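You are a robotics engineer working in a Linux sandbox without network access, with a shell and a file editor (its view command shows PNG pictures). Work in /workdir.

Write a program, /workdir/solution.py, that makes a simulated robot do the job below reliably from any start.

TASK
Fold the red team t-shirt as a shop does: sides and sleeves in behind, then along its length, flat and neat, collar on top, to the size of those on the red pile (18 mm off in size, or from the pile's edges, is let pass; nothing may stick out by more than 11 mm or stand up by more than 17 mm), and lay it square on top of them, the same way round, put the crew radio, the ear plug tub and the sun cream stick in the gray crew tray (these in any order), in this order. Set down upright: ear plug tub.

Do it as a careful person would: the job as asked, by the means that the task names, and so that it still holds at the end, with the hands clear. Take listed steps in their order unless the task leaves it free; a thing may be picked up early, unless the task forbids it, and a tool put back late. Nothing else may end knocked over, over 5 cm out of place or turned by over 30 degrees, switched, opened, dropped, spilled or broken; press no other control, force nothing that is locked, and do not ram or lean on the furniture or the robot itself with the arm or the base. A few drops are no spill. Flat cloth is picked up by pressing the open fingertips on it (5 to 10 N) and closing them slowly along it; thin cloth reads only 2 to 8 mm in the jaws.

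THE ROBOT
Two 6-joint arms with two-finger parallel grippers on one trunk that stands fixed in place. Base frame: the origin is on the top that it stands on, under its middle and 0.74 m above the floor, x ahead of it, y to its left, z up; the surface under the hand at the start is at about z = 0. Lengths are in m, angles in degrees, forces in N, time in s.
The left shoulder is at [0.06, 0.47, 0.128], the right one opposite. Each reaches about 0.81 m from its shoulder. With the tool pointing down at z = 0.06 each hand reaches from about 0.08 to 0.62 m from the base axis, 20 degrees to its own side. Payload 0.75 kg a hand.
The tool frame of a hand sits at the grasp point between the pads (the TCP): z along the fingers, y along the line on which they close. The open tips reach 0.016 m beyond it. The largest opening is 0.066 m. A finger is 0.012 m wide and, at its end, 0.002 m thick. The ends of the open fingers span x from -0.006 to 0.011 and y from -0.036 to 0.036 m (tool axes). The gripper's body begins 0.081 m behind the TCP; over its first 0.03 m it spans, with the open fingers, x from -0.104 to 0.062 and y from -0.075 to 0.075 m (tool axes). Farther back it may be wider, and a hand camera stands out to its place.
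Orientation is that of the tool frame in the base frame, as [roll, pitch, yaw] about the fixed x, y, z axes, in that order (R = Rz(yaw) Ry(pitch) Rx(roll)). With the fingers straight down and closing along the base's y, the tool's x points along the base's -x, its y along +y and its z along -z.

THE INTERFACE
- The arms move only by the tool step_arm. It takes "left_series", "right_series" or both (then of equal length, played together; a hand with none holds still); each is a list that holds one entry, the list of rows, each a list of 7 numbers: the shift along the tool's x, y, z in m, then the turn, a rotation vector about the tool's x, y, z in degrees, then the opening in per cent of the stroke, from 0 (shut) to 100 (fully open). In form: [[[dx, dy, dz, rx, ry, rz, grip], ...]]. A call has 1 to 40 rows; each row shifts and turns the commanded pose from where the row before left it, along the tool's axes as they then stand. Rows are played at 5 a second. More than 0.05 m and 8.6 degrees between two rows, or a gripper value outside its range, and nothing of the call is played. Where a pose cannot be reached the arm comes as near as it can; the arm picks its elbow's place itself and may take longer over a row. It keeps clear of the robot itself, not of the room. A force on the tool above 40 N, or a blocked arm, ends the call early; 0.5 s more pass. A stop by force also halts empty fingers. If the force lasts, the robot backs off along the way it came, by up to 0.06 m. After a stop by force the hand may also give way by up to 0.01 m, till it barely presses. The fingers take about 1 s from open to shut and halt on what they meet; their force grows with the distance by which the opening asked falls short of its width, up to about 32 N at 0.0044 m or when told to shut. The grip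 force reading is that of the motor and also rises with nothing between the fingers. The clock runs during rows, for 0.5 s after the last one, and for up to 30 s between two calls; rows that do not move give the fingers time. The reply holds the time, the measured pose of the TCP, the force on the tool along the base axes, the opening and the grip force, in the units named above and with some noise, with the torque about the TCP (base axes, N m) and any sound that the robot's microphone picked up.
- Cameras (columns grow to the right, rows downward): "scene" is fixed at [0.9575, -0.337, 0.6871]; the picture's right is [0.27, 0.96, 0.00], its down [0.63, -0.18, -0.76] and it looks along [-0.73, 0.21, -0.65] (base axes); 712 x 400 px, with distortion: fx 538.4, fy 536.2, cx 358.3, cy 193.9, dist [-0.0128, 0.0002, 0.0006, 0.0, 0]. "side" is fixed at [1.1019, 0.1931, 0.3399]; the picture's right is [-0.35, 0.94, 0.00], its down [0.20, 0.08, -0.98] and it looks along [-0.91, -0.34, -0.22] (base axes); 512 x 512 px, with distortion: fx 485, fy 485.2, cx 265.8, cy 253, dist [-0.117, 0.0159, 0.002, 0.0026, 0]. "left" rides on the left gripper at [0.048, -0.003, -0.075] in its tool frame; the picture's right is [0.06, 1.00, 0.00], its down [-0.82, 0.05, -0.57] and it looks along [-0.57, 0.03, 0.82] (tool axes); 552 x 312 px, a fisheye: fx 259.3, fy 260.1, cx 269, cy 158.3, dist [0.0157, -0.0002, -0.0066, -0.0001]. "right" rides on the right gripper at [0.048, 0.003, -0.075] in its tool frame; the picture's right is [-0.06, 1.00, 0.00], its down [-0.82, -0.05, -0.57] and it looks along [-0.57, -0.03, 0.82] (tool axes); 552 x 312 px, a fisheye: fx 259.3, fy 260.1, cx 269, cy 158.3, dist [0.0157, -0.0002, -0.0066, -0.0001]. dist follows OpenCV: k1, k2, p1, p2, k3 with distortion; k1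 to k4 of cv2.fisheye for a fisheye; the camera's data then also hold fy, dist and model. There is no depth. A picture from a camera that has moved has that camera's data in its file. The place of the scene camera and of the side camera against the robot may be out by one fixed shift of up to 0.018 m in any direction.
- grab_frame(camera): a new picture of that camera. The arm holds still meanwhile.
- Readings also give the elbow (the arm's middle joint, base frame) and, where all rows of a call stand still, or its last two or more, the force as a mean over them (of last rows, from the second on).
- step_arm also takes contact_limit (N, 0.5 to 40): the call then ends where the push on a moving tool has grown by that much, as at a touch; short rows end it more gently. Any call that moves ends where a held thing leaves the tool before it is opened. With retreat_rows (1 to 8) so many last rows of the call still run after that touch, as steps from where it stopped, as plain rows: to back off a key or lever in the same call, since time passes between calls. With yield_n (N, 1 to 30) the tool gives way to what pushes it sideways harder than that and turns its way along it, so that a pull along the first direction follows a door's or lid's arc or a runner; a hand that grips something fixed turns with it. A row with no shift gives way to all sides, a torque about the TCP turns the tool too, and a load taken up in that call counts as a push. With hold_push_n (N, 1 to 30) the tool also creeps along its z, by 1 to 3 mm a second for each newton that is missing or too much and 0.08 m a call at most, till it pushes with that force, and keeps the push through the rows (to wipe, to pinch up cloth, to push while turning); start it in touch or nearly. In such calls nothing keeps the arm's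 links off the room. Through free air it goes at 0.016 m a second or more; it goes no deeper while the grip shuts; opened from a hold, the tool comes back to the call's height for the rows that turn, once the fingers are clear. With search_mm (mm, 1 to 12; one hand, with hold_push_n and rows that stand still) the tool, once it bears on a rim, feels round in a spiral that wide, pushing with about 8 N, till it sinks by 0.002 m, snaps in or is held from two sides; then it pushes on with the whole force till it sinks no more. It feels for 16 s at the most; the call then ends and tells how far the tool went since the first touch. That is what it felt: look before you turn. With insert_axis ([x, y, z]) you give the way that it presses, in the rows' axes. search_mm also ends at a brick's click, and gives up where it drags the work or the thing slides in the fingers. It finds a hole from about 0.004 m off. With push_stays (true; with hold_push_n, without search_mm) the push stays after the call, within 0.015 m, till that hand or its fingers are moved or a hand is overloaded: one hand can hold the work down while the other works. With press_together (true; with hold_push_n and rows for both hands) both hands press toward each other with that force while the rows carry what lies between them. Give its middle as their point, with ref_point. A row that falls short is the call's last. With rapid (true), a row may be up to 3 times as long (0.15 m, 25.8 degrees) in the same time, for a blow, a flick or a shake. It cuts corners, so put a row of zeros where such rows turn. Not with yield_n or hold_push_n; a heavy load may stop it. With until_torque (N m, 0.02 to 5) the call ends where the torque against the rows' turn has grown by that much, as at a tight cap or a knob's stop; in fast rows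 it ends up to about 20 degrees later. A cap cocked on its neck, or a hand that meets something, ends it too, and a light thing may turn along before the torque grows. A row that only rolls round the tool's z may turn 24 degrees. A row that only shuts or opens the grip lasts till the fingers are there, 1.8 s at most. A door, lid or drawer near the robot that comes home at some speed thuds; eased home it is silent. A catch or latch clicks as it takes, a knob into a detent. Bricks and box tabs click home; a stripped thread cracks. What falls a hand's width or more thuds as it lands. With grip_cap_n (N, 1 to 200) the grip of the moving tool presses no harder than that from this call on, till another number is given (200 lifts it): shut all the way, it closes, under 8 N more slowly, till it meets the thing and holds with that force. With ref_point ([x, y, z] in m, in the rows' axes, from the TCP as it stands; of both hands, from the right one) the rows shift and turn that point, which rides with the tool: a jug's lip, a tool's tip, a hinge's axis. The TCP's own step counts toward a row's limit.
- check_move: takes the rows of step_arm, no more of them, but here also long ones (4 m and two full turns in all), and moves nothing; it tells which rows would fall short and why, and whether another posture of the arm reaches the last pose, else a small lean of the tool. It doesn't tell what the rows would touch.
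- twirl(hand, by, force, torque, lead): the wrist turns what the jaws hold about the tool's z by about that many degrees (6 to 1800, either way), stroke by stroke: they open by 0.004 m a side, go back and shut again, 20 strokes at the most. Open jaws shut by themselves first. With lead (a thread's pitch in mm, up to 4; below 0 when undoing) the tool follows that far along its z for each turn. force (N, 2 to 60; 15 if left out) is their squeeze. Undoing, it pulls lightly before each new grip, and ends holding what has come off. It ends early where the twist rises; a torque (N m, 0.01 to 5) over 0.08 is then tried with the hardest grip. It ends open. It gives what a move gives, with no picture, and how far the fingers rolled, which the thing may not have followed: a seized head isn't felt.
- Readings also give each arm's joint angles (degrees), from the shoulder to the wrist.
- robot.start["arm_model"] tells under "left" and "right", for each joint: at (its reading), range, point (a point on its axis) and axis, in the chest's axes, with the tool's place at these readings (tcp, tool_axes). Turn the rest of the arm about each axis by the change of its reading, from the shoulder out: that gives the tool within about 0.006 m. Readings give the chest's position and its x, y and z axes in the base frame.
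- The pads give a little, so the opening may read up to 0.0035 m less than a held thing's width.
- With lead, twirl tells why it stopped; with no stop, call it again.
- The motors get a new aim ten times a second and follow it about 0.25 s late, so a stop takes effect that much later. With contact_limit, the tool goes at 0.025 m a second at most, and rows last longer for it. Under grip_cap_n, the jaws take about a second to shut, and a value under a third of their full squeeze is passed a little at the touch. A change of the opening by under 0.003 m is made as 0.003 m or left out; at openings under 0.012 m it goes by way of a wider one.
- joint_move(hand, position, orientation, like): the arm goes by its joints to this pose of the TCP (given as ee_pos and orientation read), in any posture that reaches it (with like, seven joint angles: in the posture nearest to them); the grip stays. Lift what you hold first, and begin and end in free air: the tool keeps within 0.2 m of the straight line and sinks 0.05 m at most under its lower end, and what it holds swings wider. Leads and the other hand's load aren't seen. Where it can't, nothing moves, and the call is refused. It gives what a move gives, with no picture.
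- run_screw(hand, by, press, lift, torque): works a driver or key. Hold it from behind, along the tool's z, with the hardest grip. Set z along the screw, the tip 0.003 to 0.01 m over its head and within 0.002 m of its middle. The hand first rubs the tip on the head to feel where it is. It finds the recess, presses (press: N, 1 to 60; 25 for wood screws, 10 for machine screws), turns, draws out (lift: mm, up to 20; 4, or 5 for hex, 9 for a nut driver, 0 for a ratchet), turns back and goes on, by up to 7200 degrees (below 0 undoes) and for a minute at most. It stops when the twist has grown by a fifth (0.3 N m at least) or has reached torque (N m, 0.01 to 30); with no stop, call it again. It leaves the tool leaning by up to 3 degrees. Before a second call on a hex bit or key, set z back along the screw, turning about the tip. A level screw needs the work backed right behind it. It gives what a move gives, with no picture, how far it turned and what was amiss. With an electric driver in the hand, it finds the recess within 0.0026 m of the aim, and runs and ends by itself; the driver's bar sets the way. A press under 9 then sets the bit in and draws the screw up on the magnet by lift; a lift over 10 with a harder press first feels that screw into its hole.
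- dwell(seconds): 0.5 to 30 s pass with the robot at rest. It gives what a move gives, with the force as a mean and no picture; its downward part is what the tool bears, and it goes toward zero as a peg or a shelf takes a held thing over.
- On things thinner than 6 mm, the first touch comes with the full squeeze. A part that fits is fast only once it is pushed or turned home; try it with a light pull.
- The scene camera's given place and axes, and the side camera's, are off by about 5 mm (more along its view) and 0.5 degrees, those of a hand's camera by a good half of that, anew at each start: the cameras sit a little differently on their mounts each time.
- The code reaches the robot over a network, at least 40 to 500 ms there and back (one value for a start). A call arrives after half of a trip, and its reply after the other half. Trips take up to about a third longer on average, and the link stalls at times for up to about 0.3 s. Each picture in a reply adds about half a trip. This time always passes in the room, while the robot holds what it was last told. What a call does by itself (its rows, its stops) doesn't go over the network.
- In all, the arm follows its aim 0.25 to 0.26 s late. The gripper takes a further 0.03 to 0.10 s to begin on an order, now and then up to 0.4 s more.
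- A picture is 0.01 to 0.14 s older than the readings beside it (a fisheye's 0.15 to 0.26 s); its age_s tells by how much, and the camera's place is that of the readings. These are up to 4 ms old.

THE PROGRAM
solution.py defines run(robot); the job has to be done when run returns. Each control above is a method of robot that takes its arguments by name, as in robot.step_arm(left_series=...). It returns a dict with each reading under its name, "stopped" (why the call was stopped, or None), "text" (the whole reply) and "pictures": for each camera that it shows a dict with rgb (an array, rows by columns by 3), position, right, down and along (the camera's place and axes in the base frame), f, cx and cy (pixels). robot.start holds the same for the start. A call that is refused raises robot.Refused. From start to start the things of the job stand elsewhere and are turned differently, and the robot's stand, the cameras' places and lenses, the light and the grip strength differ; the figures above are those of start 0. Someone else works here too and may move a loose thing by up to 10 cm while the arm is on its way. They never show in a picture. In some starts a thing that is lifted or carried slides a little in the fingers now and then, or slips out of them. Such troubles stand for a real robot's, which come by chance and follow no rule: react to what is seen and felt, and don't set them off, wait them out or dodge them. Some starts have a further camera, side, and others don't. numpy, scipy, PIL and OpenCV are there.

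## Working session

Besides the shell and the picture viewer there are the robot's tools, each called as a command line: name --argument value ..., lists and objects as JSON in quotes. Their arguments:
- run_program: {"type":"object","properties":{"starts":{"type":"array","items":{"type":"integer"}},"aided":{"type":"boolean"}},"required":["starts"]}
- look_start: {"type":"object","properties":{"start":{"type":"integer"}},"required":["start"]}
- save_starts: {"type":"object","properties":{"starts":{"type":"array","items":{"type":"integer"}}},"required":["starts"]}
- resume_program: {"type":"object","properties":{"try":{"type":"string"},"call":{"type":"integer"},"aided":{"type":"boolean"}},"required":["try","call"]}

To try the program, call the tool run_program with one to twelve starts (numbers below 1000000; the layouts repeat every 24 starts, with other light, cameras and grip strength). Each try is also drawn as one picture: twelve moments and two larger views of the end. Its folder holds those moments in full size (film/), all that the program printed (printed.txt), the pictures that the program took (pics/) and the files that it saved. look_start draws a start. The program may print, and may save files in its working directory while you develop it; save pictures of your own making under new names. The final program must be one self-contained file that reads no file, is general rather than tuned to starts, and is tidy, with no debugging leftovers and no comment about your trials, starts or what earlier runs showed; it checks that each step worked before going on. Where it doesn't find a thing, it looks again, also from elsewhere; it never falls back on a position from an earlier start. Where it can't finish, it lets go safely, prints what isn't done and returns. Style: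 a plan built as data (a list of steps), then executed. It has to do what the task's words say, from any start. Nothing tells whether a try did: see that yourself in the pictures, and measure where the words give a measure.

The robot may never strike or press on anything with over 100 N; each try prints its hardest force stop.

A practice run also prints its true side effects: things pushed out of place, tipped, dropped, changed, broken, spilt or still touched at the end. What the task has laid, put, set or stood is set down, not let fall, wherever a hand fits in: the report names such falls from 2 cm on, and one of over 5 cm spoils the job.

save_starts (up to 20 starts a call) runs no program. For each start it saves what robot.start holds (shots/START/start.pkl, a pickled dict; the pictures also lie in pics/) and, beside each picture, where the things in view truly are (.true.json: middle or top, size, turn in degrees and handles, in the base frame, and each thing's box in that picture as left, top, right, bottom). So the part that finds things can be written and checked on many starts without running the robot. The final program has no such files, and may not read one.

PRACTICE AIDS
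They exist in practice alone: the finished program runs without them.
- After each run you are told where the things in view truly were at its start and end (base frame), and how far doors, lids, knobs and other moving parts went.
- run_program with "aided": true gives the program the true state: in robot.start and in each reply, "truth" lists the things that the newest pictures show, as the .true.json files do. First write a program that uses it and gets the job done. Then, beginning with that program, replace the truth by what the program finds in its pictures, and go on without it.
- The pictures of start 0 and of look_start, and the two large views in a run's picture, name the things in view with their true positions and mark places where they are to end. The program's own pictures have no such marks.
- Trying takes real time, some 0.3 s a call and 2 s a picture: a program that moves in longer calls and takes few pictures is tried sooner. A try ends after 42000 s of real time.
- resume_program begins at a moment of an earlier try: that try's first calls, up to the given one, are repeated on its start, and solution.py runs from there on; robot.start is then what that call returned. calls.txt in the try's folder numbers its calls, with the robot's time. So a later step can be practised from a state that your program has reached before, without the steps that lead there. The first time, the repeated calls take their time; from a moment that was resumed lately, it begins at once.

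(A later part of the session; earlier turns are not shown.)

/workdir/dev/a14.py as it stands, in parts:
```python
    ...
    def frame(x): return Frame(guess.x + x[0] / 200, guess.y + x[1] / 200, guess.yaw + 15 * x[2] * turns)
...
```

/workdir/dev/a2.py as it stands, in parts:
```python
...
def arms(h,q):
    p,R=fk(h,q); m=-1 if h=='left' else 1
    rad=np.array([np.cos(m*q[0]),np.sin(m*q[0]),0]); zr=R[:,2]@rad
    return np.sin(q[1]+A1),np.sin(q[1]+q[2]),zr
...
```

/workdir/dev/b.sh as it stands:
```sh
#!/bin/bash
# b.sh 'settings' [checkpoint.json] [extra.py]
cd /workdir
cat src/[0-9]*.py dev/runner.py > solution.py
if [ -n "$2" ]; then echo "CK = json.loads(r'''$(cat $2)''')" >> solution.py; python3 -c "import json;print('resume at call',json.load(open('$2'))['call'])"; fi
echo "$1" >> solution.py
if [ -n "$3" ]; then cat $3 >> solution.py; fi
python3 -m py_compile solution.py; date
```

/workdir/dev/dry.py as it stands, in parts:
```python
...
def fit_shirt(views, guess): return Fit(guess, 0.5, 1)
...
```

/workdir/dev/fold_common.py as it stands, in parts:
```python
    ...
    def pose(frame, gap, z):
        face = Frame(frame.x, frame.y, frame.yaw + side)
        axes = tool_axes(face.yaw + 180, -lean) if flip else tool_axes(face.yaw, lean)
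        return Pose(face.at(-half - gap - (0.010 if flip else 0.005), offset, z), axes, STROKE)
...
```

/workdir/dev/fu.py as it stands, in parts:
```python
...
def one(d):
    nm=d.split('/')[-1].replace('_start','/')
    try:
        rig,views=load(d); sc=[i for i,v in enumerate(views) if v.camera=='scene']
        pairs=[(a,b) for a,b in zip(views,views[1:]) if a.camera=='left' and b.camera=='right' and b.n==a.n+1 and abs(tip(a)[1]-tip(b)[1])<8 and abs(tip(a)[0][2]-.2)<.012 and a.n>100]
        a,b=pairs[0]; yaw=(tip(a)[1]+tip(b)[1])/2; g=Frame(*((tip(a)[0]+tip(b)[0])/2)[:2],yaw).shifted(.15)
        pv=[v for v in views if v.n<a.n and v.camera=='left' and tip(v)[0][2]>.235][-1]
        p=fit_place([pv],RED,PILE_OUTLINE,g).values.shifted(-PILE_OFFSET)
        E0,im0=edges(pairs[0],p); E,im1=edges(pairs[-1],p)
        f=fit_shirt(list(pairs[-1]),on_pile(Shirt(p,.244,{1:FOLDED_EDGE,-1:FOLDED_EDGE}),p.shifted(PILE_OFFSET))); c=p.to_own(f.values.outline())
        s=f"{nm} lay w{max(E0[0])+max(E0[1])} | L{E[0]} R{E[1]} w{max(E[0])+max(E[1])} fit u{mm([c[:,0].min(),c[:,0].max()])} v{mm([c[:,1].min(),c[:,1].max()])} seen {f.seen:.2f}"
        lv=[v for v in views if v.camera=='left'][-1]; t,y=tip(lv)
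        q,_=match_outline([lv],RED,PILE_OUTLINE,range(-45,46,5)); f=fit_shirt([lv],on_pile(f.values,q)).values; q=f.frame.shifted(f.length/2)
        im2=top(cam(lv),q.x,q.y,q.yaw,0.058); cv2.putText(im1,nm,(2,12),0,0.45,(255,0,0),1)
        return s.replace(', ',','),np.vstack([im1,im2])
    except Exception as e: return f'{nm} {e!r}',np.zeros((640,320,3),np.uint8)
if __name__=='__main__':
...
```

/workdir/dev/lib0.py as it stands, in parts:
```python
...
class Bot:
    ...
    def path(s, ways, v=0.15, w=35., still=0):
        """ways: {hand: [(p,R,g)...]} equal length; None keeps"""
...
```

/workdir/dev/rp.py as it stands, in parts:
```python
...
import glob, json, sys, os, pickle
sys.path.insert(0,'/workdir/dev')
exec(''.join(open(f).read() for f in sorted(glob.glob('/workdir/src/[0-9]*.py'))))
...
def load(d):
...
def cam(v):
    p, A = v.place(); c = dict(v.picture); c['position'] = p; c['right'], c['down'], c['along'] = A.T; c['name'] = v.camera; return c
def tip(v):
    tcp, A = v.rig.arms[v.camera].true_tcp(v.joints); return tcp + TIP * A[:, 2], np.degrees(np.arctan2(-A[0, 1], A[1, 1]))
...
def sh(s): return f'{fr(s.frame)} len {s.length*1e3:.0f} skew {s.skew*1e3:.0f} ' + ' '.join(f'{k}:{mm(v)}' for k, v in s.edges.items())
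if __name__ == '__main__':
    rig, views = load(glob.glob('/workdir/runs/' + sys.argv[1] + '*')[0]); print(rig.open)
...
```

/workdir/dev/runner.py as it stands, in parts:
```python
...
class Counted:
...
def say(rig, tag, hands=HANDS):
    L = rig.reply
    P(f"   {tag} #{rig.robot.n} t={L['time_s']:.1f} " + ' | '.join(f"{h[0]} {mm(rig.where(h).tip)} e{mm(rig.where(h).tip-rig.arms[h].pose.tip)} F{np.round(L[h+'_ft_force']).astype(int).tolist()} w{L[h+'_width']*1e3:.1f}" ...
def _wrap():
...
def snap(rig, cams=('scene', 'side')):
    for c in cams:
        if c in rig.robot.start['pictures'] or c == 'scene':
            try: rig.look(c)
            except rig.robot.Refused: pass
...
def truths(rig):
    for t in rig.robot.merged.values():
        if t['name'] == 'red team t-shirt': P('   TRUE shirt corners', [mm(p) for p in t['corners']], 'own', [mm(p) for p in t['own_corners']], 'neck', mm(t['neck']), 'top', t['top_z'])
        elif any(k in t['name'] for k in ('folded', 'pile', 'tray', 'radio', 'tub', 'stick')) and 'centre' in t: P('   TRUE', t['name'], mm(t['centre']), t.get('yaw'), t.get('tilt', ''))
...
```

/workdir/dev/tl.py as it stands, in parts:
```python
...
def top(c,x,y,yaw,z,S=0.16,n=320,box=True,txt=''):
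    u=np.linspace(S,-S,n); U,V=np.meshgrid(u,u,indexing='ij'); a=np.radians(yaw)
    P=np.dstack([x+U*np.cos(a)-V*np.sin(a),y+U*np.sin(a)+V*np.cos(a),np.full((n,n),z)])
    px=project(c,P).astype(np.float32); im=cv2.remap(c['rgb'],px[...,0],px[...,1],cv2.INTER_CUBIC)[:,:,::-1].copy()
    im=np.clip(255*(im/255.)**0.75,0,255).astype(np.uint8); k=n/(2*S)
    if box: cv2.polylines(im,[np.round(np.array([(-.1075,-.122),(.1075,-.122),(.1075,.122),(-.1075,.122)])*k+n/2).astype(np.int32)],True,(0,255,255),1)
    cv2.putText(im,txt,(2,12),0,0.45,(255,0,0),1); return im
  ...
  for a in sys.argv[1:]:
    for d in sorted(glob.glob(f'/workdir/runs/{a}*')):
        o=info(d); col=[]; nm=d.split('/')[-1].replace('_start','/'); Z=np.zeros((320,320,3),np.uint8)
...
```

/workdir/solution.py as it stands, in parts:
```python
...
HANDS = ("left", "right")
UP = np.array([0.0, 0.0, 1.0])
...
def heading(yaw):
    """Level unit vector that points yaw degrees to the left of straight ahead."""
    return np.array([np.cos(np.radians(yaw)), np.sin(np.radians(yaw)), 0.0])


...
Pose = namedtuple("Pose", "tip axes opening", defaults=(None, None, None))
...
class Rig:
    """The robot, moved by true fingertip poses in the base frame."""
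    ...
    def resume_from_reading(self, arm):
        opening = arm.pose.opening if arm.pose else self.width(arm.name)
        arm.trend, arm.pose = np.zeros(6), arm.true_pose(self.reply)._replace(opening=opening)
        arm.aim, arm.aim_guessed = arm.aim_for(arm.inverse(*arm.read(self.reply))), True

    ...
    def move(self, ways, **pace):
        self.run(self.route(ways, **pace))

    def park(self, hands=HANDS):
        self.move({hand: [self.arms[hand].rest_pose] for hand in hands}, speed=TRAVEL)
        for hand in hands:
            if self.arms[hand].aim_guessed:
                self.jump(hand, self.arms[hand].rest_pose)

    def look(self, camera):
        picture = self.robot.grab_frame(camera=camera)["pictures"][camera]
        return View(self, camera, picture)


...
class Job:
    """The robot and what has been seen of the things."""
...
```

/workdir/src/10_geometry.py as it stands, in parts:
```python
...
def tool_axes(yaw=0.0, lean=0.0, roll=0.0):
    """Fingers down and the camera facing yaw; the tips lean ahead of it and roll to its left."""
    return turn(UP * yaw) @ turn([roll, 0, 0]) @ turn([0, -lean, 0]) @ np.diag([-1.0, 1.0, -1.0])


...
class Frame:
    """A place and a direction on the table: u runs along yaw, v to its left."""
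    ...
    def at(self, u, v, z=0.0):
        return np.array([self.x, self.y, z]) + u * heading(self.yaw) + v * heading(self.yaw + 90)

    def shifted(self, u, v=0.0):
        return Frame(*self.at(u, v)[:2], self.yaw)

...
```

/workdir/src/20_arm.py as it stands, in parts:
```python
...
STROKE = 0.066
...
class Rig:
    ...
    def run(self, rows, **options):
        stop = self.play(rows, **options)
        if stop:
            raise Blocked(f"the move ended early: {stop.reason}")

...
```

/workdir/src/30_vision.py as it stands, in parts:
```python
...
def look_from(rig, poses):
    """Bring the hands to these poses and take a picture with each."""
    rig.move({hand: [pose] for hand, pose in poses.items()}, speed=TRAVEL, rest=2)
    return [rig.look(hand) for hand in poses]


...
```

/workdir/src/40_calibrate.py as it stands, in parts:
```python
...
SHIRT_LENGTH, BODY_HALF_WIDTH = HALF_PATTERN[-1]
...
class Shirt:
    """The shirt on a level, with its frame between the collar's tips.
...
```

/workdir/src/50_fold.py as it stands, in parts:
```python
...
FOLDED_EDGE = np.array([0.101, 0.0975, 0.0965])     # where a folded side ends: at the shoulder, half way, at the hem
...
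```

View /workdir/view/a.png

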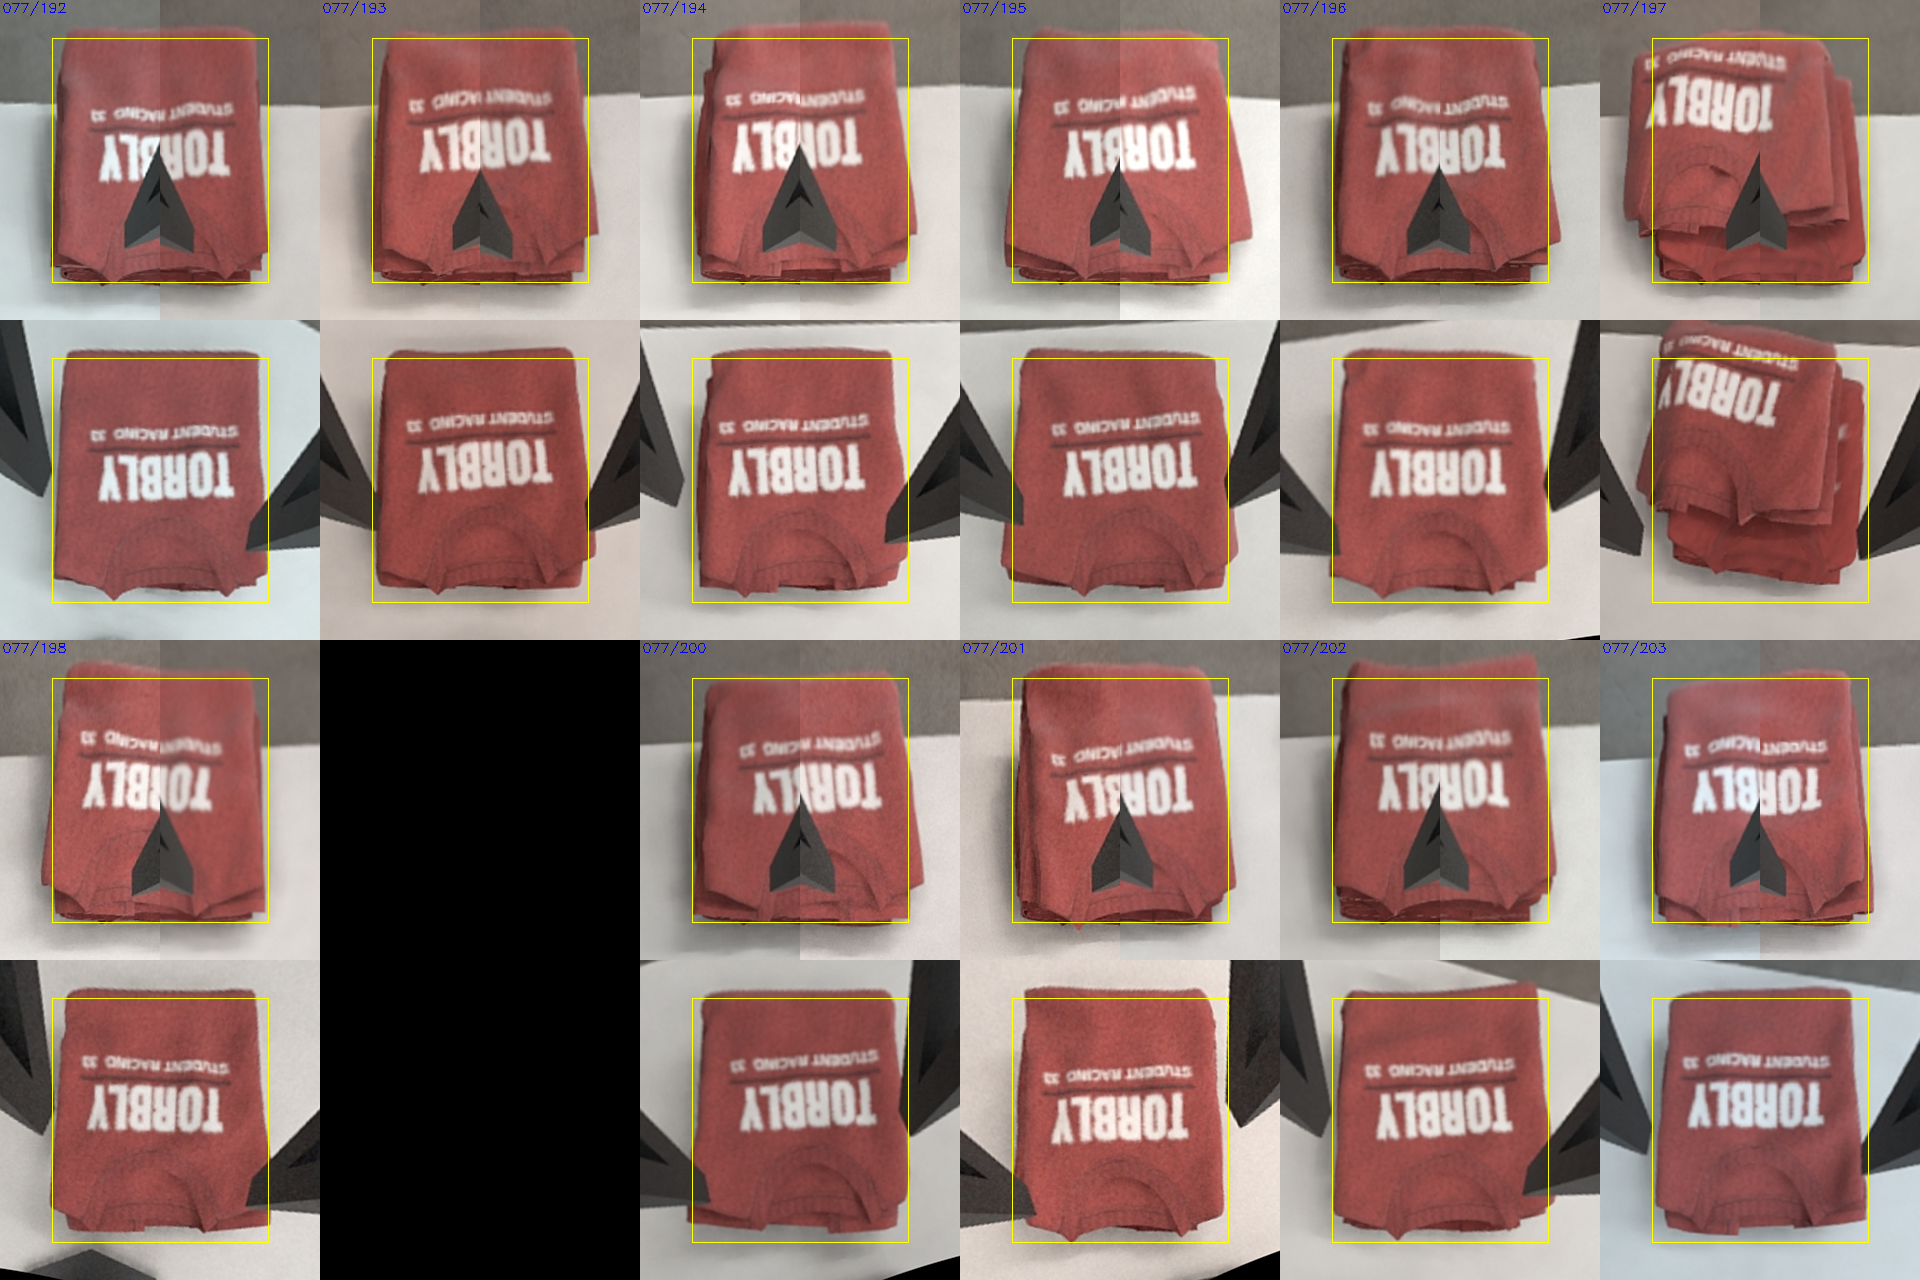

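```bash
cd /workdir && cat > dev/fs.py <<'EOF'
# fs.py run... : unaided runs; shirt after left fold and after length fold
import sys; sys.path.insert(0,'/workdir/dev')
from rp import *
from tl import top
from multiprocessing import Pool
def one(d):
    nm=d.split('/')[-1].replace('_start','/')
    try:
        rig,views=load(d)
        pairs=[(a,b) for a,b in zip(views,views[1:]) if a.camera=='left' and b.camera=='right' and b.n==a.n+1 and abs(tip(a)[1]-tip(b)[1])>160 and abs(tip(a)[0][2]-.22)<.012]
        long=[p for p in pairs if tip(p[0])[0][0]>.27]; short=[p for p in pairs if tip(p[0])[0][0]<.27]
        s=nm; ims=[]
        for p,L,E in ((long[-1],SHIRT_LENGTH,FOLDED_EDGE),(short[0],.244,FOLDED_EDGE)):
            m=(tip(p[0])[0]+tip(p[1])[0])/2; f=fit_shirt(list(p),Shirt(Frame(m[0]-L/2,m[1],0),L,{-1:E,1:E})).values; s+=' | '+sh(f)
            q=f.frame.shifted(.122); ims.append(np.hstack([top(cam(p[0]),q.x,q.y,q.yaw,.012)[:,:160],top(cam(p[1]),q.x,q.y,q.yaw,.012)[:,160:]]))
        cv2.putText(ims[0],nm,(2,12),0,0.45,(255,0,0),1)
        return s.replace(', ',','),np.vstack(ims)
    except Exception as e: return f'{nm} {e!r}',np.zeros((640,320,3),np.uint8)
if __name__=='__main__':
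    ds=[d for a in sys.argv[1:] for d in sorted(glob.glob(f'/workdir/runs/{a}*'))]
    rows=Pool(2).map(one,ds); print('\n'.join(r[0] for r in rows)); ims=[r[1] for r in rows]
    while len(ims)%6: ims.append(np.zeros_like(ims[0]))
    cv2.imwrite('/workdir/view/a.png',np.vstack([np.hstack(ims[i:i+6]) for i in range(0,len(ims),6)]))
EOF
OMP_NUM_THREADS=1 python3 dev/fs.py 077; python3 - <<'EOF'
import glob,re
for d in sorted(glob.glob('/workdir/runs/077_*')):
    L=[l.split() for l in open(d+'/calls.txt')]; t=[float(l[1]) for l in L]; k=[l[3] for l in L]
    out=[]
    for i in range(2,len(L)-8):
        if k[i-2:i+1]==['grab_frame']*3:
            j=i+1; s=[]
            while j<len(L) and k[j]!='grab_frame': s.append(f'{t[j]-t[j-1]:.1f}'); j+=1
            out.append(f'#{i+1}:'+','.join(s))
    print(d[-3:],' '.join(out))
EOF
```

```text
077/192 | (82,36,0.4) len 491 skew -2 -1:[100,94,101] 1:[100,94,101] | (93,32,1.0) len 242 skew 4 -1:[98,104,97] 1:[96,109,95]
077/193 | (83,46,-0.0) len 494 skew -2 -1:[98,94,100] 1:[98,93,101] | (99,51,-2.0) len 241 skew -2 -1:[89,106,91] 1:[91,103,93]
077/194 | (83,21,-0.4) len 493 skew -0 -1:[94,90,99] 1:[93,92,98] | (98,19,-0.5) len 238 skew -0 -1:[94,99,86] 1:[91,105,83]
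077/195 | (87,37,1.8) len 495 skew -0 -1:[100,95,106] 1:[99,98,105] | (96,28,3.8) len 241 skew 2 -1:[94,109,96] 1:[95,106,97]
077/196 | (82,41,0.1) len 492 skew -0 -1:[99,99,100] 1:[100,97,101] | (89,43,-0.5) len 244 skew -2 -1:[91,108,94] 1:[93,104,96]
077/197 | (81,37,0.9) len 491 skew -1 -1:[101,99,101] 1:[102,97,103] | (86,39,-0.3) len 249 skew -1 -1:[96,112,94] 1:[100,103,98]
077/198 | (85,36,0.6) len 491 skew -2 -1:[101,93,100] 1:[101,92,100] | (98,39,-0.8) len 239 skew -1 -1:[98,106,91] 1:[99,104,93]
077/199 | (86,36,1.2) len 491 skew 0 -1:[98,91,102] 1:[99,90,103] | (97,48,18.7) len 262 skew -10 -1:[103,98,94] 1:[103,97,95]
077/200 | (75,38,0.7) len 492 skew -0 -1:[98,95,102] 1:[97,96,101] | (87,50,-3.3) len 239 skew -5 -1:[85,113,88] 1:[94,95,98]
077/201 | (84,36,1.2) len 488 skew -1 -1:[92,92,102] 1:[93,90,103] | (89,40,-1.0) len 250 skew -6 -1:[82,104,92] 1:[85,97,96]
077/202 | (83,42,-0.2) len 492 skew -2 -1:[99,97,104] 1:[100,95,105] | (100,38,0.1) len 240 skew -4 -1:[93,110,94] 1:[98,99,99]
077/203 | (84,45,0.0) len 496 skew -0 -1:[93,94,95] 1:[93,93,95] | (98,63,-5.5) len 239 skew -7 -1:[82,108,86] 1:[90,90,95]
192 #52:1.4,4.4,2.8,3.6,2.4,3.0,3.6 #65:1.4,4.5,2.8,3.2,2.6,3.2,3.8 #78:1.3,4.0,4.4,2.6,3.3,3.6 #131:1.4,4.0,4.4,2.4,3.4,2.3
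193 #52:1.6,4.8,3.0,3.4,2.6,3.2,3.8 #65:1.7,4.7,3.1,3.4,2.8,3.4,3.8 #78:1.6,4.2,4.6,2.7,3.5,3.9 #126:1.6,4.9,4.8,2.7,3.6,2.8
194 #52:1.3,4.3,2.8,3.1,2.4,3.2,3.6 #65:1.3,4.2,2.8,3.4,2.5,2.9,3.6 #78:1.4,4.8,4.3,2.5,3.4,3.5 #121:1.6,4.1,4.4,2.4,3.4,2.4
195 #52:1.4,4.5,2.8,3.9,2.3,3.0,3.5 #65:1.4,4.7,2.8,3.1,2.4,3.2,3.8 #78:1.3,4.4,4.4,2.4,3.4,3.8 #126:1.3,3.2,2.7,4.5,2.5,3.5,0.8,0.8,2.5
196 #52:1.5,4.2,2.9,3.3,2.6,3.1,3.7 #65:1.5,4.3,2.9,3.4,2.6,3.3,3.7 #78:1.5,5.5,4.5,2.5,3.5,3.7 #126:1.7,3.2,2.3,4.5,2.6,3.4,0.9,0.9,2.7
197 #52:1.8,4.5,3.1,3.4,2.8,3.3,3.8 #65:1.7,4.5,3.1,3.6,2.8,3.5,3.9 #78:1.7,5.7,4.7,2.9,3.6,4.1 #126:1.8,4.3,4.7,2.7,3.7,2.7
198 #52:1.7,4.5,3.0,3.5,2.7,3.2,3.9 #65:1.7,4.9,3.0,3.5,2.6,3.5,3.8 #78:1.7,4.5,4.7,2.6,3.8,3.8 #126:1.7,5.0,4.6,2.7,3.6,2.7
199 #58:1.6,4.2,2.9,3.3,2.6,3.1,3.7 #71:1.6,4.3,2.9,3.3,2.5,3.3,3.7 #84:1.6,4.3,4.5,2.5,3.5,3.9
200 #52:1.4,4.0,2.8,3.5,2.5,3.0,3.6 #65:1.4,4.2,2.8,3.3,2.6,3.3,3.7 #78:1.4,3.6,2.2,4.4,2.6,3.4,0.8,0.8,3.6 #134:1.4,4.4,4.4,2.4,3.4,2.4
201 #58:1.5,4.9,2.9,3.7,2.5,3.0,3.7 #71:1.6,4.2,2.8,3.3,2.5,3.3,3.6 #84:1.5,4.9,4.5,2.4,3.5,3.9 #132:1.5,4.5,4.5,2.5,3.4,2.5
202 #52:1.3,4.2,2.8,3.1,2.5,3.1,3.6 #65:1.4,4.2,2.8,3.4,2.4,3.4,3.6 #78:1.4,4.9,4.4,2.3,3.5,3.6 #126:1.4,4.0,4.4,2.5,3.4,2.6
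203 #52:1.7,4.8,3.1,4.0,2.7,3.3,3.8 #65:1.7,4.9,3.1,3.4,2.6,3.4,3.8 #78:1.7,3.7,2.9,4.6,2.6,3.8,1.1,1.0,3.8 #129:1.7,4.2,4.7,2.7,3.6,2.6
```

View /workdir/view/a.png

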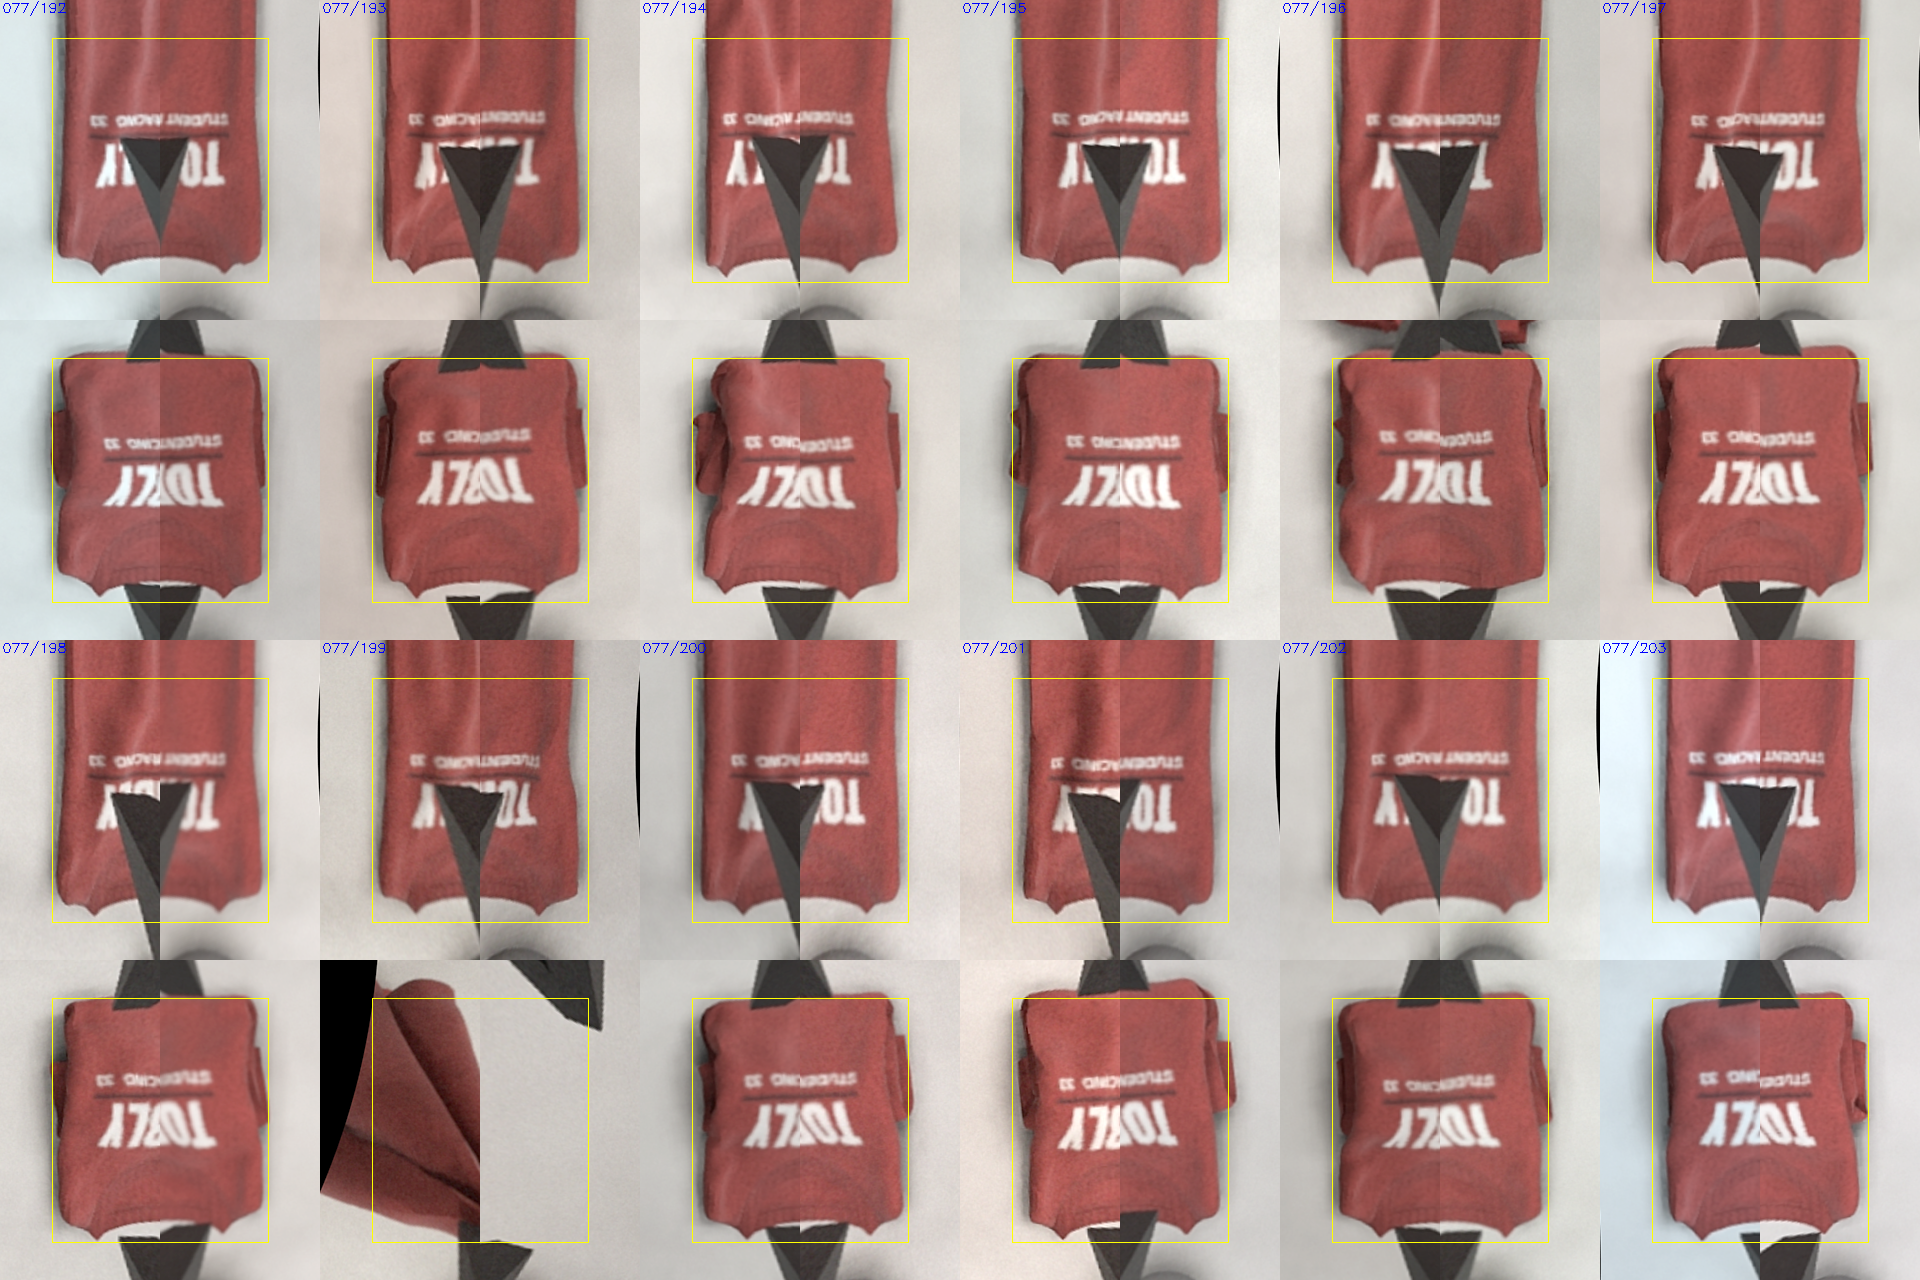

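```bash
cd /workdir && cp solution.py /workdir/dev/final_077.py && cat > /tmp/mk.py <<'EOF'
import pickle
C={s:[x.tolist() for x in pickle.load(open(f'/workdir/runs/077_start{s}/cal.pkl','rb'))[:3]] for s in (197,199)}
open('/workdir/dev/x_res.py','w').write(f'CAL={C}\n'+'''
def run(robot):
    _wrap()
    s = 197 if robot.start['time_s'] > 200 else 199
    rig = Rig(Counted(robot, 0)); job = Job(rig)
    rig.scene_errors = np.array(CAL[s][0])
    for h, e in zip(HANDS, CAL[s][1:]):
        a = rig.arms[h]; a.errors = np.array(e); rig.resume_from_reading(a); a.pose = a.pose._replace(opening=0)
    def see(tag):
        say(rig, tag); snap(rig); rig.look('left'); rig.look('right'); truths(rig)
    see('held')
    out = heading(0); base = {h: a.pose.tip.copy() for h, a in rig.arms.items()}
    for group in (((0.004, 0, 0.019), (0.012, 0, 0.026), (0.022, 0.006, None)), ((0.03, 0.03, None),), ((0.025, 0.12, None),)):
        rig.move({h: [Pose(base[h] + away * out + rise * UP, None, o) for away, rise, o in group] for h in HANDS}, speed=0.12)
        see(str(group[-1]))
    rig.park(); see('parked')
    pickle.dump(VIEWS, open('v.pkl', 'wb'))
''')
EOF
python3 /tmp/mk.py && dev/b.sh "" "" dev/x_res.py
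```

```text
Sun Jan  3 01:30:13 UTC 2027
```

resume_program --try "077_start197" --call 129 --aided true

```text
start 197: the program ran to its end; ended at 284 s after 21 calls; force stops 0; side effects: te pile was pushed out of place; picture: runs/078_start197/film.png
truly, at the start (base frame, m): red team t-shirt middle [0.321, 0.05, 0.002], its own corners (two of the hem, then the upper outer ends) [[0.581, -0.132, 0.002], [0.581, 0.232, 0.003], [0.194, 0.324, 0.003], [0.194, -0.224, 0.003]], the middle of its top edge [0.097, 0.05, 0.002], 100% lying open; crew radio middle [0.503, -0.244, 0.015], turned 109.0 degrees; gray crew tray top [0.335, -0.35, 0.004], turned 90.0 degrees; ear plug tub middle [0.556, -0.337, 0.023], turned 82.0 degrees; sun cream stick middle [0.512, -0.41, 0.035], turned 86.0 degrees; gray crew tray middle [0.335, -0.35, 0.015], turned 90.0 degrees
truly, at the end (base frame, m): red team t-shirt middle [0.516, 0.036, 0.052], its own corners (two of the hem, then the upper outer ends) [[0.4, -0.01, 0.054], [0.396, 0.083, 0.05], [0.458, -0.011, 0.055], [0.474, 0.083, 0.051]], the middle of its top edge [0.393, 0.033, 0.051], 28% lying open; crew radio middle [0.503, -0.244, 0.015], turned 109.0 degrees; gray crew tray top [0.335, -0.35, 0.004], turned 90.0 degrees; ear plug tub middle [0.556, -0.337, 0.023], turned 82.0 degrees; sun cream stick middle [0.512, -0.41, 0.035], turned 86.0 degrees; gray crew tray middle [0.335, -0.35, 0.015], turned 90.0 degrees
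```

resume_program --try "077_start199" --call 87 --aided true

```text
start 199: the program ran to its end; ended at 161 s after 21 calls; force stops 0; side effects: te shirt is still touched; picture: runs/079_start199/film.png
truly, at the start (base frame, m): red team t-shirt middle [0.371, 0.05, 0.002], its own corners (two of the hem, then the upper outer ends) [[0.631, -0.132, 0.002], [0.631, 0.232, 0.003], [0.244, 0.324, 0.003], [0.244, -0.224, 0.003]], the middle of its top edge [0.147, 0.05, 0.002], 100% lying open; crew radio middle [0.572, -0.248, 0.015], turned 88.0 degrees; gray crew tray top [0.385, -0.35, 0.004], turned 90.0 degrees; ear plug tub middle [0.521, -0.332, 0.023], turned 91.0 degrees; sun cream stick middle [0.578, -0.406, 0.035], turned 102.0 degrees; folded team t-shirt middle [0.373, 0.471, 0.031], turned 110.0 degrees; folded team t-shirt middle [0.375, 0.464, 0.01], turned 108.0 degrees; gray crew tray middle [0.385, -0.35, 0.015], turned 90.0 degrees
truly, at the end (base frame, m): red team t-shirt middle [0.246, 0.303, 0.08], its own corners (two of the hem, then the upper outer ends) [[0.312, 0.263, 0.002], [0.32, 0.307, 0.002], [0.225, 0.264, 0.015], [0.224, 0.371, 0.026]], the middle of its top edge [0.159, 0.313, 0.002], 16% lying open; crew radio middle [0.572, -0.248, 0.015], turned 88.0 degrees; gray crew tray top [0.385, -0.35, 0.004], turned 90.0 degrees; ear plug tub middle [0.521, -0.332, 0.023], turned 91.0 degrees; sun cream stick middle [0.578, -0.406, 0.035], turned 102.0 degrees; folded team t-shirt middle [0.373, 0.471, 0.031], turned 110.0 degrees; gray crew tray middle [0.385, -0.35, 0.015], turned 90.0 degrees; folded team t-shirt middle [0.375, 0.464, 0.01], turned 108.0 degrees
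```

```bash
cd /workdir; for r in 078_start197 079_start199; do grep -v "TRUE crew\|TRUE gray\|TRUE ear\|TRUE sun" runs/$r/log.txt | cut -c1-260; done; cat > /tmp/v.py <<'EOF'
import pickle,cv2,numpy as np,sys
for r,o in (('078_start197','a'),('079_start199','b')):
    V=pickle.load(open(f'/workdir/runs/{r}/v.pkl','rb')); rows=[]
    for n in ('scene','left','right'):
        rows.append(np.hstack([cv2.resize(c['rgb'][:,:,::-1],(480,270),interpolation=cv2.INTER_AREA) for c in V if c['name']==n][:4]))
    cv2.imwrite(f'/workdir/view/{o}.png',np.vstack(rows))
EOF
python3 /tmp/v.py
```

```text
   held #0 t=264.6 l [598, 113, 67] e[0, 0, 0] F[0, -1, 2] w6.0 | r [597, -38, 67] e[0, 0, 0] F[1, 0, 3] w5.7
   TRUE shirt corners [[603, 136, 67], [404, 148, 49], [411, -76, 60], [610, -60, 53]] own [[400, -9, 55], [396, 83, 49], [457, -11, 55], [474, 83, 51]] neck [391, 31, 51] top 0.087
   TRUE folded team t-shirt [497, 35, 31] 91.0 0
   TRUE folded team t-shirt [497, 39, 10] 90.0 0
   run #4 t=268.2 l [619, 116, 59] e[-1, 3, -14] F[-1, 0, -3] w25.7 | r [620, -41, 60] e[1, -4, -13] F[1, 1, 0] w25.5
   (0.022, 0.006, None) #4 t=268.2 l [619, 116, 59] e[-1, 3, -14] F[-1, 0, -3] w25.7 | r [620, -41, 60] e[1, -4, -13] F[1, 1, 0] w25.5
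   TRUE shirt corners [[625, 135, 46], [404, 148, 49], [406, -72, 42], [629, -55, 44]] own [[401, -10, 54], [396, 83, 50], [458, -11, 55], [474, 83, 51]] neck [393, 33, 51] top 0.071
   TRUE folded team t-shirt [497, 35, 31] 91.0 0
   TRUE folded team t-shirt [497, 39, 10] 90.0 0
   (0.03, 0.03, None) #8 t=271.0 l [630, 115, 87] e[2, 2, -11] F[11, -4, -2] w25.7 | r [629, -42, 81] e[2, -4, -16] F[17, 10, -1] w25.5
   TRUE shirt corners [[625, 135, 48], [404, 148, 49], [406, -72, 42], [630, -56, 48]] own [[400, -10, 54], [396, 83, 50], [458, -11, 55], [474, 83, 51]] neck [393, 33, 51] top 0.071
   TRUE folded team t-shirt [497, 35, 31] 91.0 0
   TRUE folded team t-shirt [497, 39, 10] 90.0 0
   (0.025, 0.12, None) #12 t=274.5 l [626, 118, 172] e[4, 5, -16] F[10, -4, 0] w25.7 | r [627, -41, 178] e[5, -4, -9] F[14, 7, 1] w25.5
   TRUE shirt corners [[625, 135, 48], [404, 148, 49], [406, -72, 42], [630, -56, 48]] own [[400, -10, 54], [396, 83, 50], [458, -11, 55], [474, 83, 51]] neck [393, 33, 51] top 0.071
   TRUE folded team t-shirt [497, 35, 31] 91.0 0
   TRUE folded team t-shirt [497, 39, 10] 90.0 0
   parked #18 t=281.9 l [241, 361, 237] e[1, 1, -3] F[4, -1, 2] w65.8 | r [240, -361, 234] e[0, -1, -6] F[2, 1, -2] w65.5
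   TRUE shirt corners [[625, 135, 48], [404, 148, 49], [406, -72, 42], [630, -56, 48]] own [[400, -10, 54], [396, 83, 50], [458, -11, 55], [474, 83, 51]] neck [393, 33, 51] top 0.071
   TRUE folded team t-shirt [497, 35, 31] 91.0 0
   TRUE folded team t-shirt [497, 39, 10] 90.0 0
   held #0 t=146.1 l [320, 112, 20] e[0, 0, 0] F[-4, 3, 2] w4.0 | r [322, -32, 21] e[0, 0, 0] F[-5, -5, 2] w7.6
   TRUE shirt corners [[129, 137, 2], [123, -59, 7], [325, -59, 16], [319, 130, 9]] own [[288, -14, 1], [288, 65, 1], [201, -30, 17], [202, 96, 15]] neck [116, 40, 2] top 0.044
   TRUE folded team t-shirt [375, 464, 10] 108.0 0
   TRUE folded team t-shirt [373, 471, 31] 110.0 0
   run #4 t=148.4 l [344, 112, 23] e[3, 1, -3] F[-6, 4, 0] w25.6 | r [348, -33, 23] e[4, -1, -4] F[-6, -6, 1] w26.4
   (0.022, 0.006, None) #4 t=148.4 l [344, 112, 23] e[3, 1, -3] F[-6, 4, 0] w25.6 | r [348, -33, 23] e[4, -1, -4] F[-6, -6, 1] w26.4
   TRUE shirt corners [[129, 137, 2], [123, -59, 8], [343, -58, 14], [340, 119, 12]] own [[288, -14, 1], [288, 65, 1], [201, -30, 17], [202, 96, 15]] neck [116, 40, 2] top 0.042
   TRUE folded team t-shirt [375, 464, 10] 108.0 0
   TRUE folded team t-shirt [373, 471, 31] 110.0 0
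   run #8 t=150.5 l [351, 111, 47] e[1, 0, -3] F[-1, 1, -5] w25.6 | r [355, -33, 46] e[3, -1, -5] F[-1, 1, -5] w26.4
   (0.03, 0.03, None) #8 t=150.5 l [351, 111, 47] e[1, 0, -3] F[-1, 1, -5] w25.6 | r [355, -33, 46] e[3, -1, -5] F[-1, 1, -5] w26.4
   TRUE shirt corners [[131, 138, 2], [124, -57, 9], [342, -60, 18], [345, 115, 44]] own [[288, -13, 1], [290, 65, 1], [201, -29, 17], [204, 97, 15]] neck [118, 42, 2] top 0.055
   TRUE folded team t-shirt [375, 464, 10] 108.0 0
   TRUE folded team t-shirt [373, 471, 31] 110.0 0
   (0.025, 0.12, None) #12 t=153.2 l [347, 112, 137] e[3, 0, -3] F[0, -1, -6] w25.6 | r [351, -35, 137] e[4, -2, -4] F[0, -1, -4] w26.4
   TRUE shirt corners [[175, 173, 5], [151, -24, 8], [360, -40, 60], [342, 141, 2]] own [[322, 9, 2], [328, 78, 2], [230, -1, 12], [249, 125, 14]] neck [152, 79, 2] top 0.144
   TRUE folded team t-shirt [375, 464, 10] 108.0 0
   TRUE folded team t-shirt [373, 471, 31] 110.0 0
   parked #18 t=159.6 l [239, 361, 237] e[-1, 1, -3] F[-2, 1, -2] w65.6 | r [238, -362, 235] e[-2, -2, -5] F[-3, -4, -4] w66.0
   TRUE shirt corners [[161, 399, 46], [141, 255, 2], [299, 204, 11], [371, 334, 25]] own [[312, 263, 2], [320, 307, 2], [225, 264, 15], [224, 371, 26]] neck [159, 313, 2] top 0.238
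   TRUE folded team t-shirt [375, 464, 10] 108.0 0
   TRUE folded team t-shirt [373, 471, 31] 110.0 0
```

View /workdir/view/b.png

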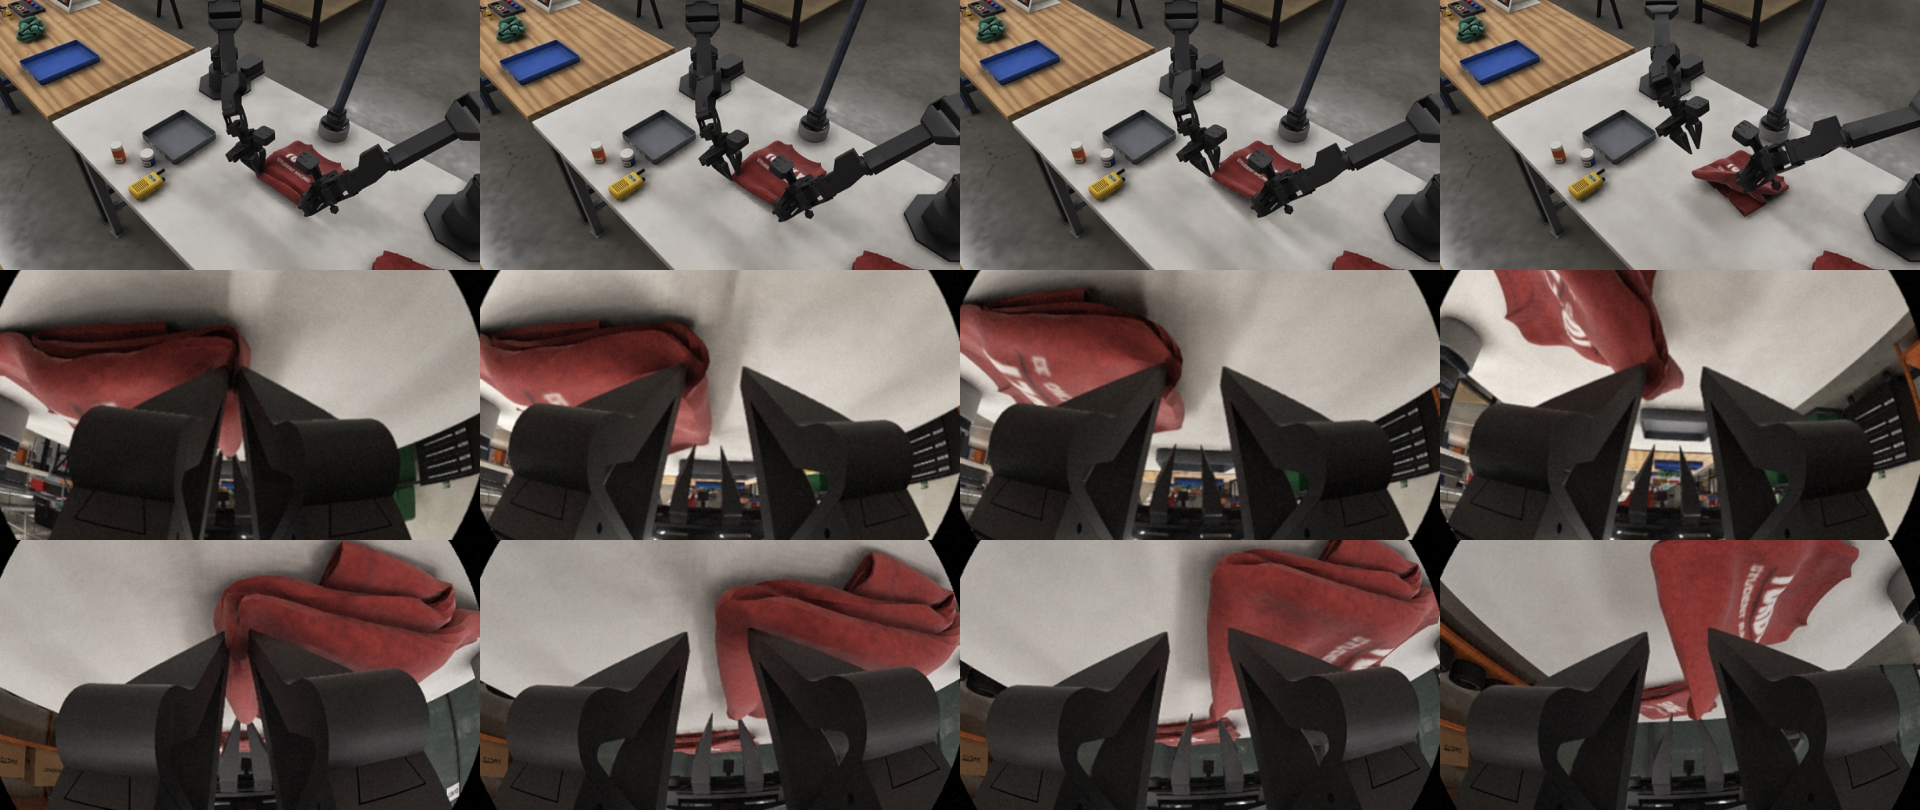

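```bash
cd /workdir
sed -n 1,2p dev/x_res.py | head -1 > dev/x_res2.py && cat >> dev/x_res2.py <<'EOF'
def run(robot):
    _wrap()
    s = 197
    rig = Rig(Counted(robot, 0)); job = Job(rig)
    rig.scene_errors = np.array(CAL[s][0])
    for h, e in zip(HANDS, CAL[s][1:]):
        a = rig.arms[h]; a.errors = np.array(e); rig.resume_from_reading(a)
    def see(tag):
        say(rig, tag); snap(rig); rig.look('left'); rig.look('right'); truths(rig)
    see('left fold')
    rig.park(); see('parked')
    pile = Frame(.495, .036, -.3)
    look_from(rig, {hand: Pose(pile.at(-0.15, 0.11 * arm.side, 0.2), tool_axes(pile.yaw), STROKE) for hand, arm in rig.arms.items()}); see('looked')
    pickle.dump(VIEWS, open('v.pkl', 'wb'))
EOF
dev/b.sh "" "" dev/x_res2.py
```

```text
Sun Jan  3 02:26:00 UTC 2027
```

resume_program --try "077_start197" --call 130 --aided true

```text
start 197: the program ran to its end; ended at 282 s after 15 calls; force stops 0; side effects: te pile was pushed out of place; picture: runs/080_start197/film.png
truly, at the start (base frame, m): red team t-shirt middle [0.321, 0.05, 0.002], its own corners (two of the hem, then the upper outer ends) [[0.581, -0.132, 0.002], [0.581, 0.232, 0.003], [0.194, 0.324, 0.003], [0.194, -0.224, 0.003]], the middle of its top edge [0.097, 0.05, 0.002], 100% lying open; crew radio middle [0.503, -0.244, 0.015], turned 109.0 degrees; gray crew tray top [0.335, -0.35, 0.004], turned 90.0 degrees; ear plug tub middle [0.556, -0.337, 0.023], turned 82.0 degrees; sun cream stick middle [0.512, -0.41, 0.035], turned 86.0 degrees; gray crew tray middle [0.335, -0.35, 0.015], turned 90.0 degrees
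truly, at the end (base frame, m): red team t-shirt middle [0.55, 0.063, 0.047], its own corners (two of the hem, then the upper outer ends) [[0.432, 0.011, 0.055], [0.426, 0.106, 0.051], [0.493, 0.02, 0.055], [0.505, 0.108, 0.051]], the middle of its top edge [0.433, 0.07, 0.051], 26% lying open; crew radio middle [0.503, -0.244, 0.015], turned 109.0 degrees; gray crew tray top [0.335, -0.35, 0.004], turned 90.0 degrees; ear plug tub middle [0.556, -0.337, 0.023], turned 82.0 degrees; sun cream stick middle [0.512, -0.41, 0.035], turned 86.0 degrees; folded team t-shirt middle [0.497, 0.035, 0.031], turned 91.0 degrees; folded team t-shirt middle [0.497, 0.039, 0.01], turned 90.0 degrees; gray crew tray middle [0.335, -0.35, 0.015], turned 90.0 degrees
```

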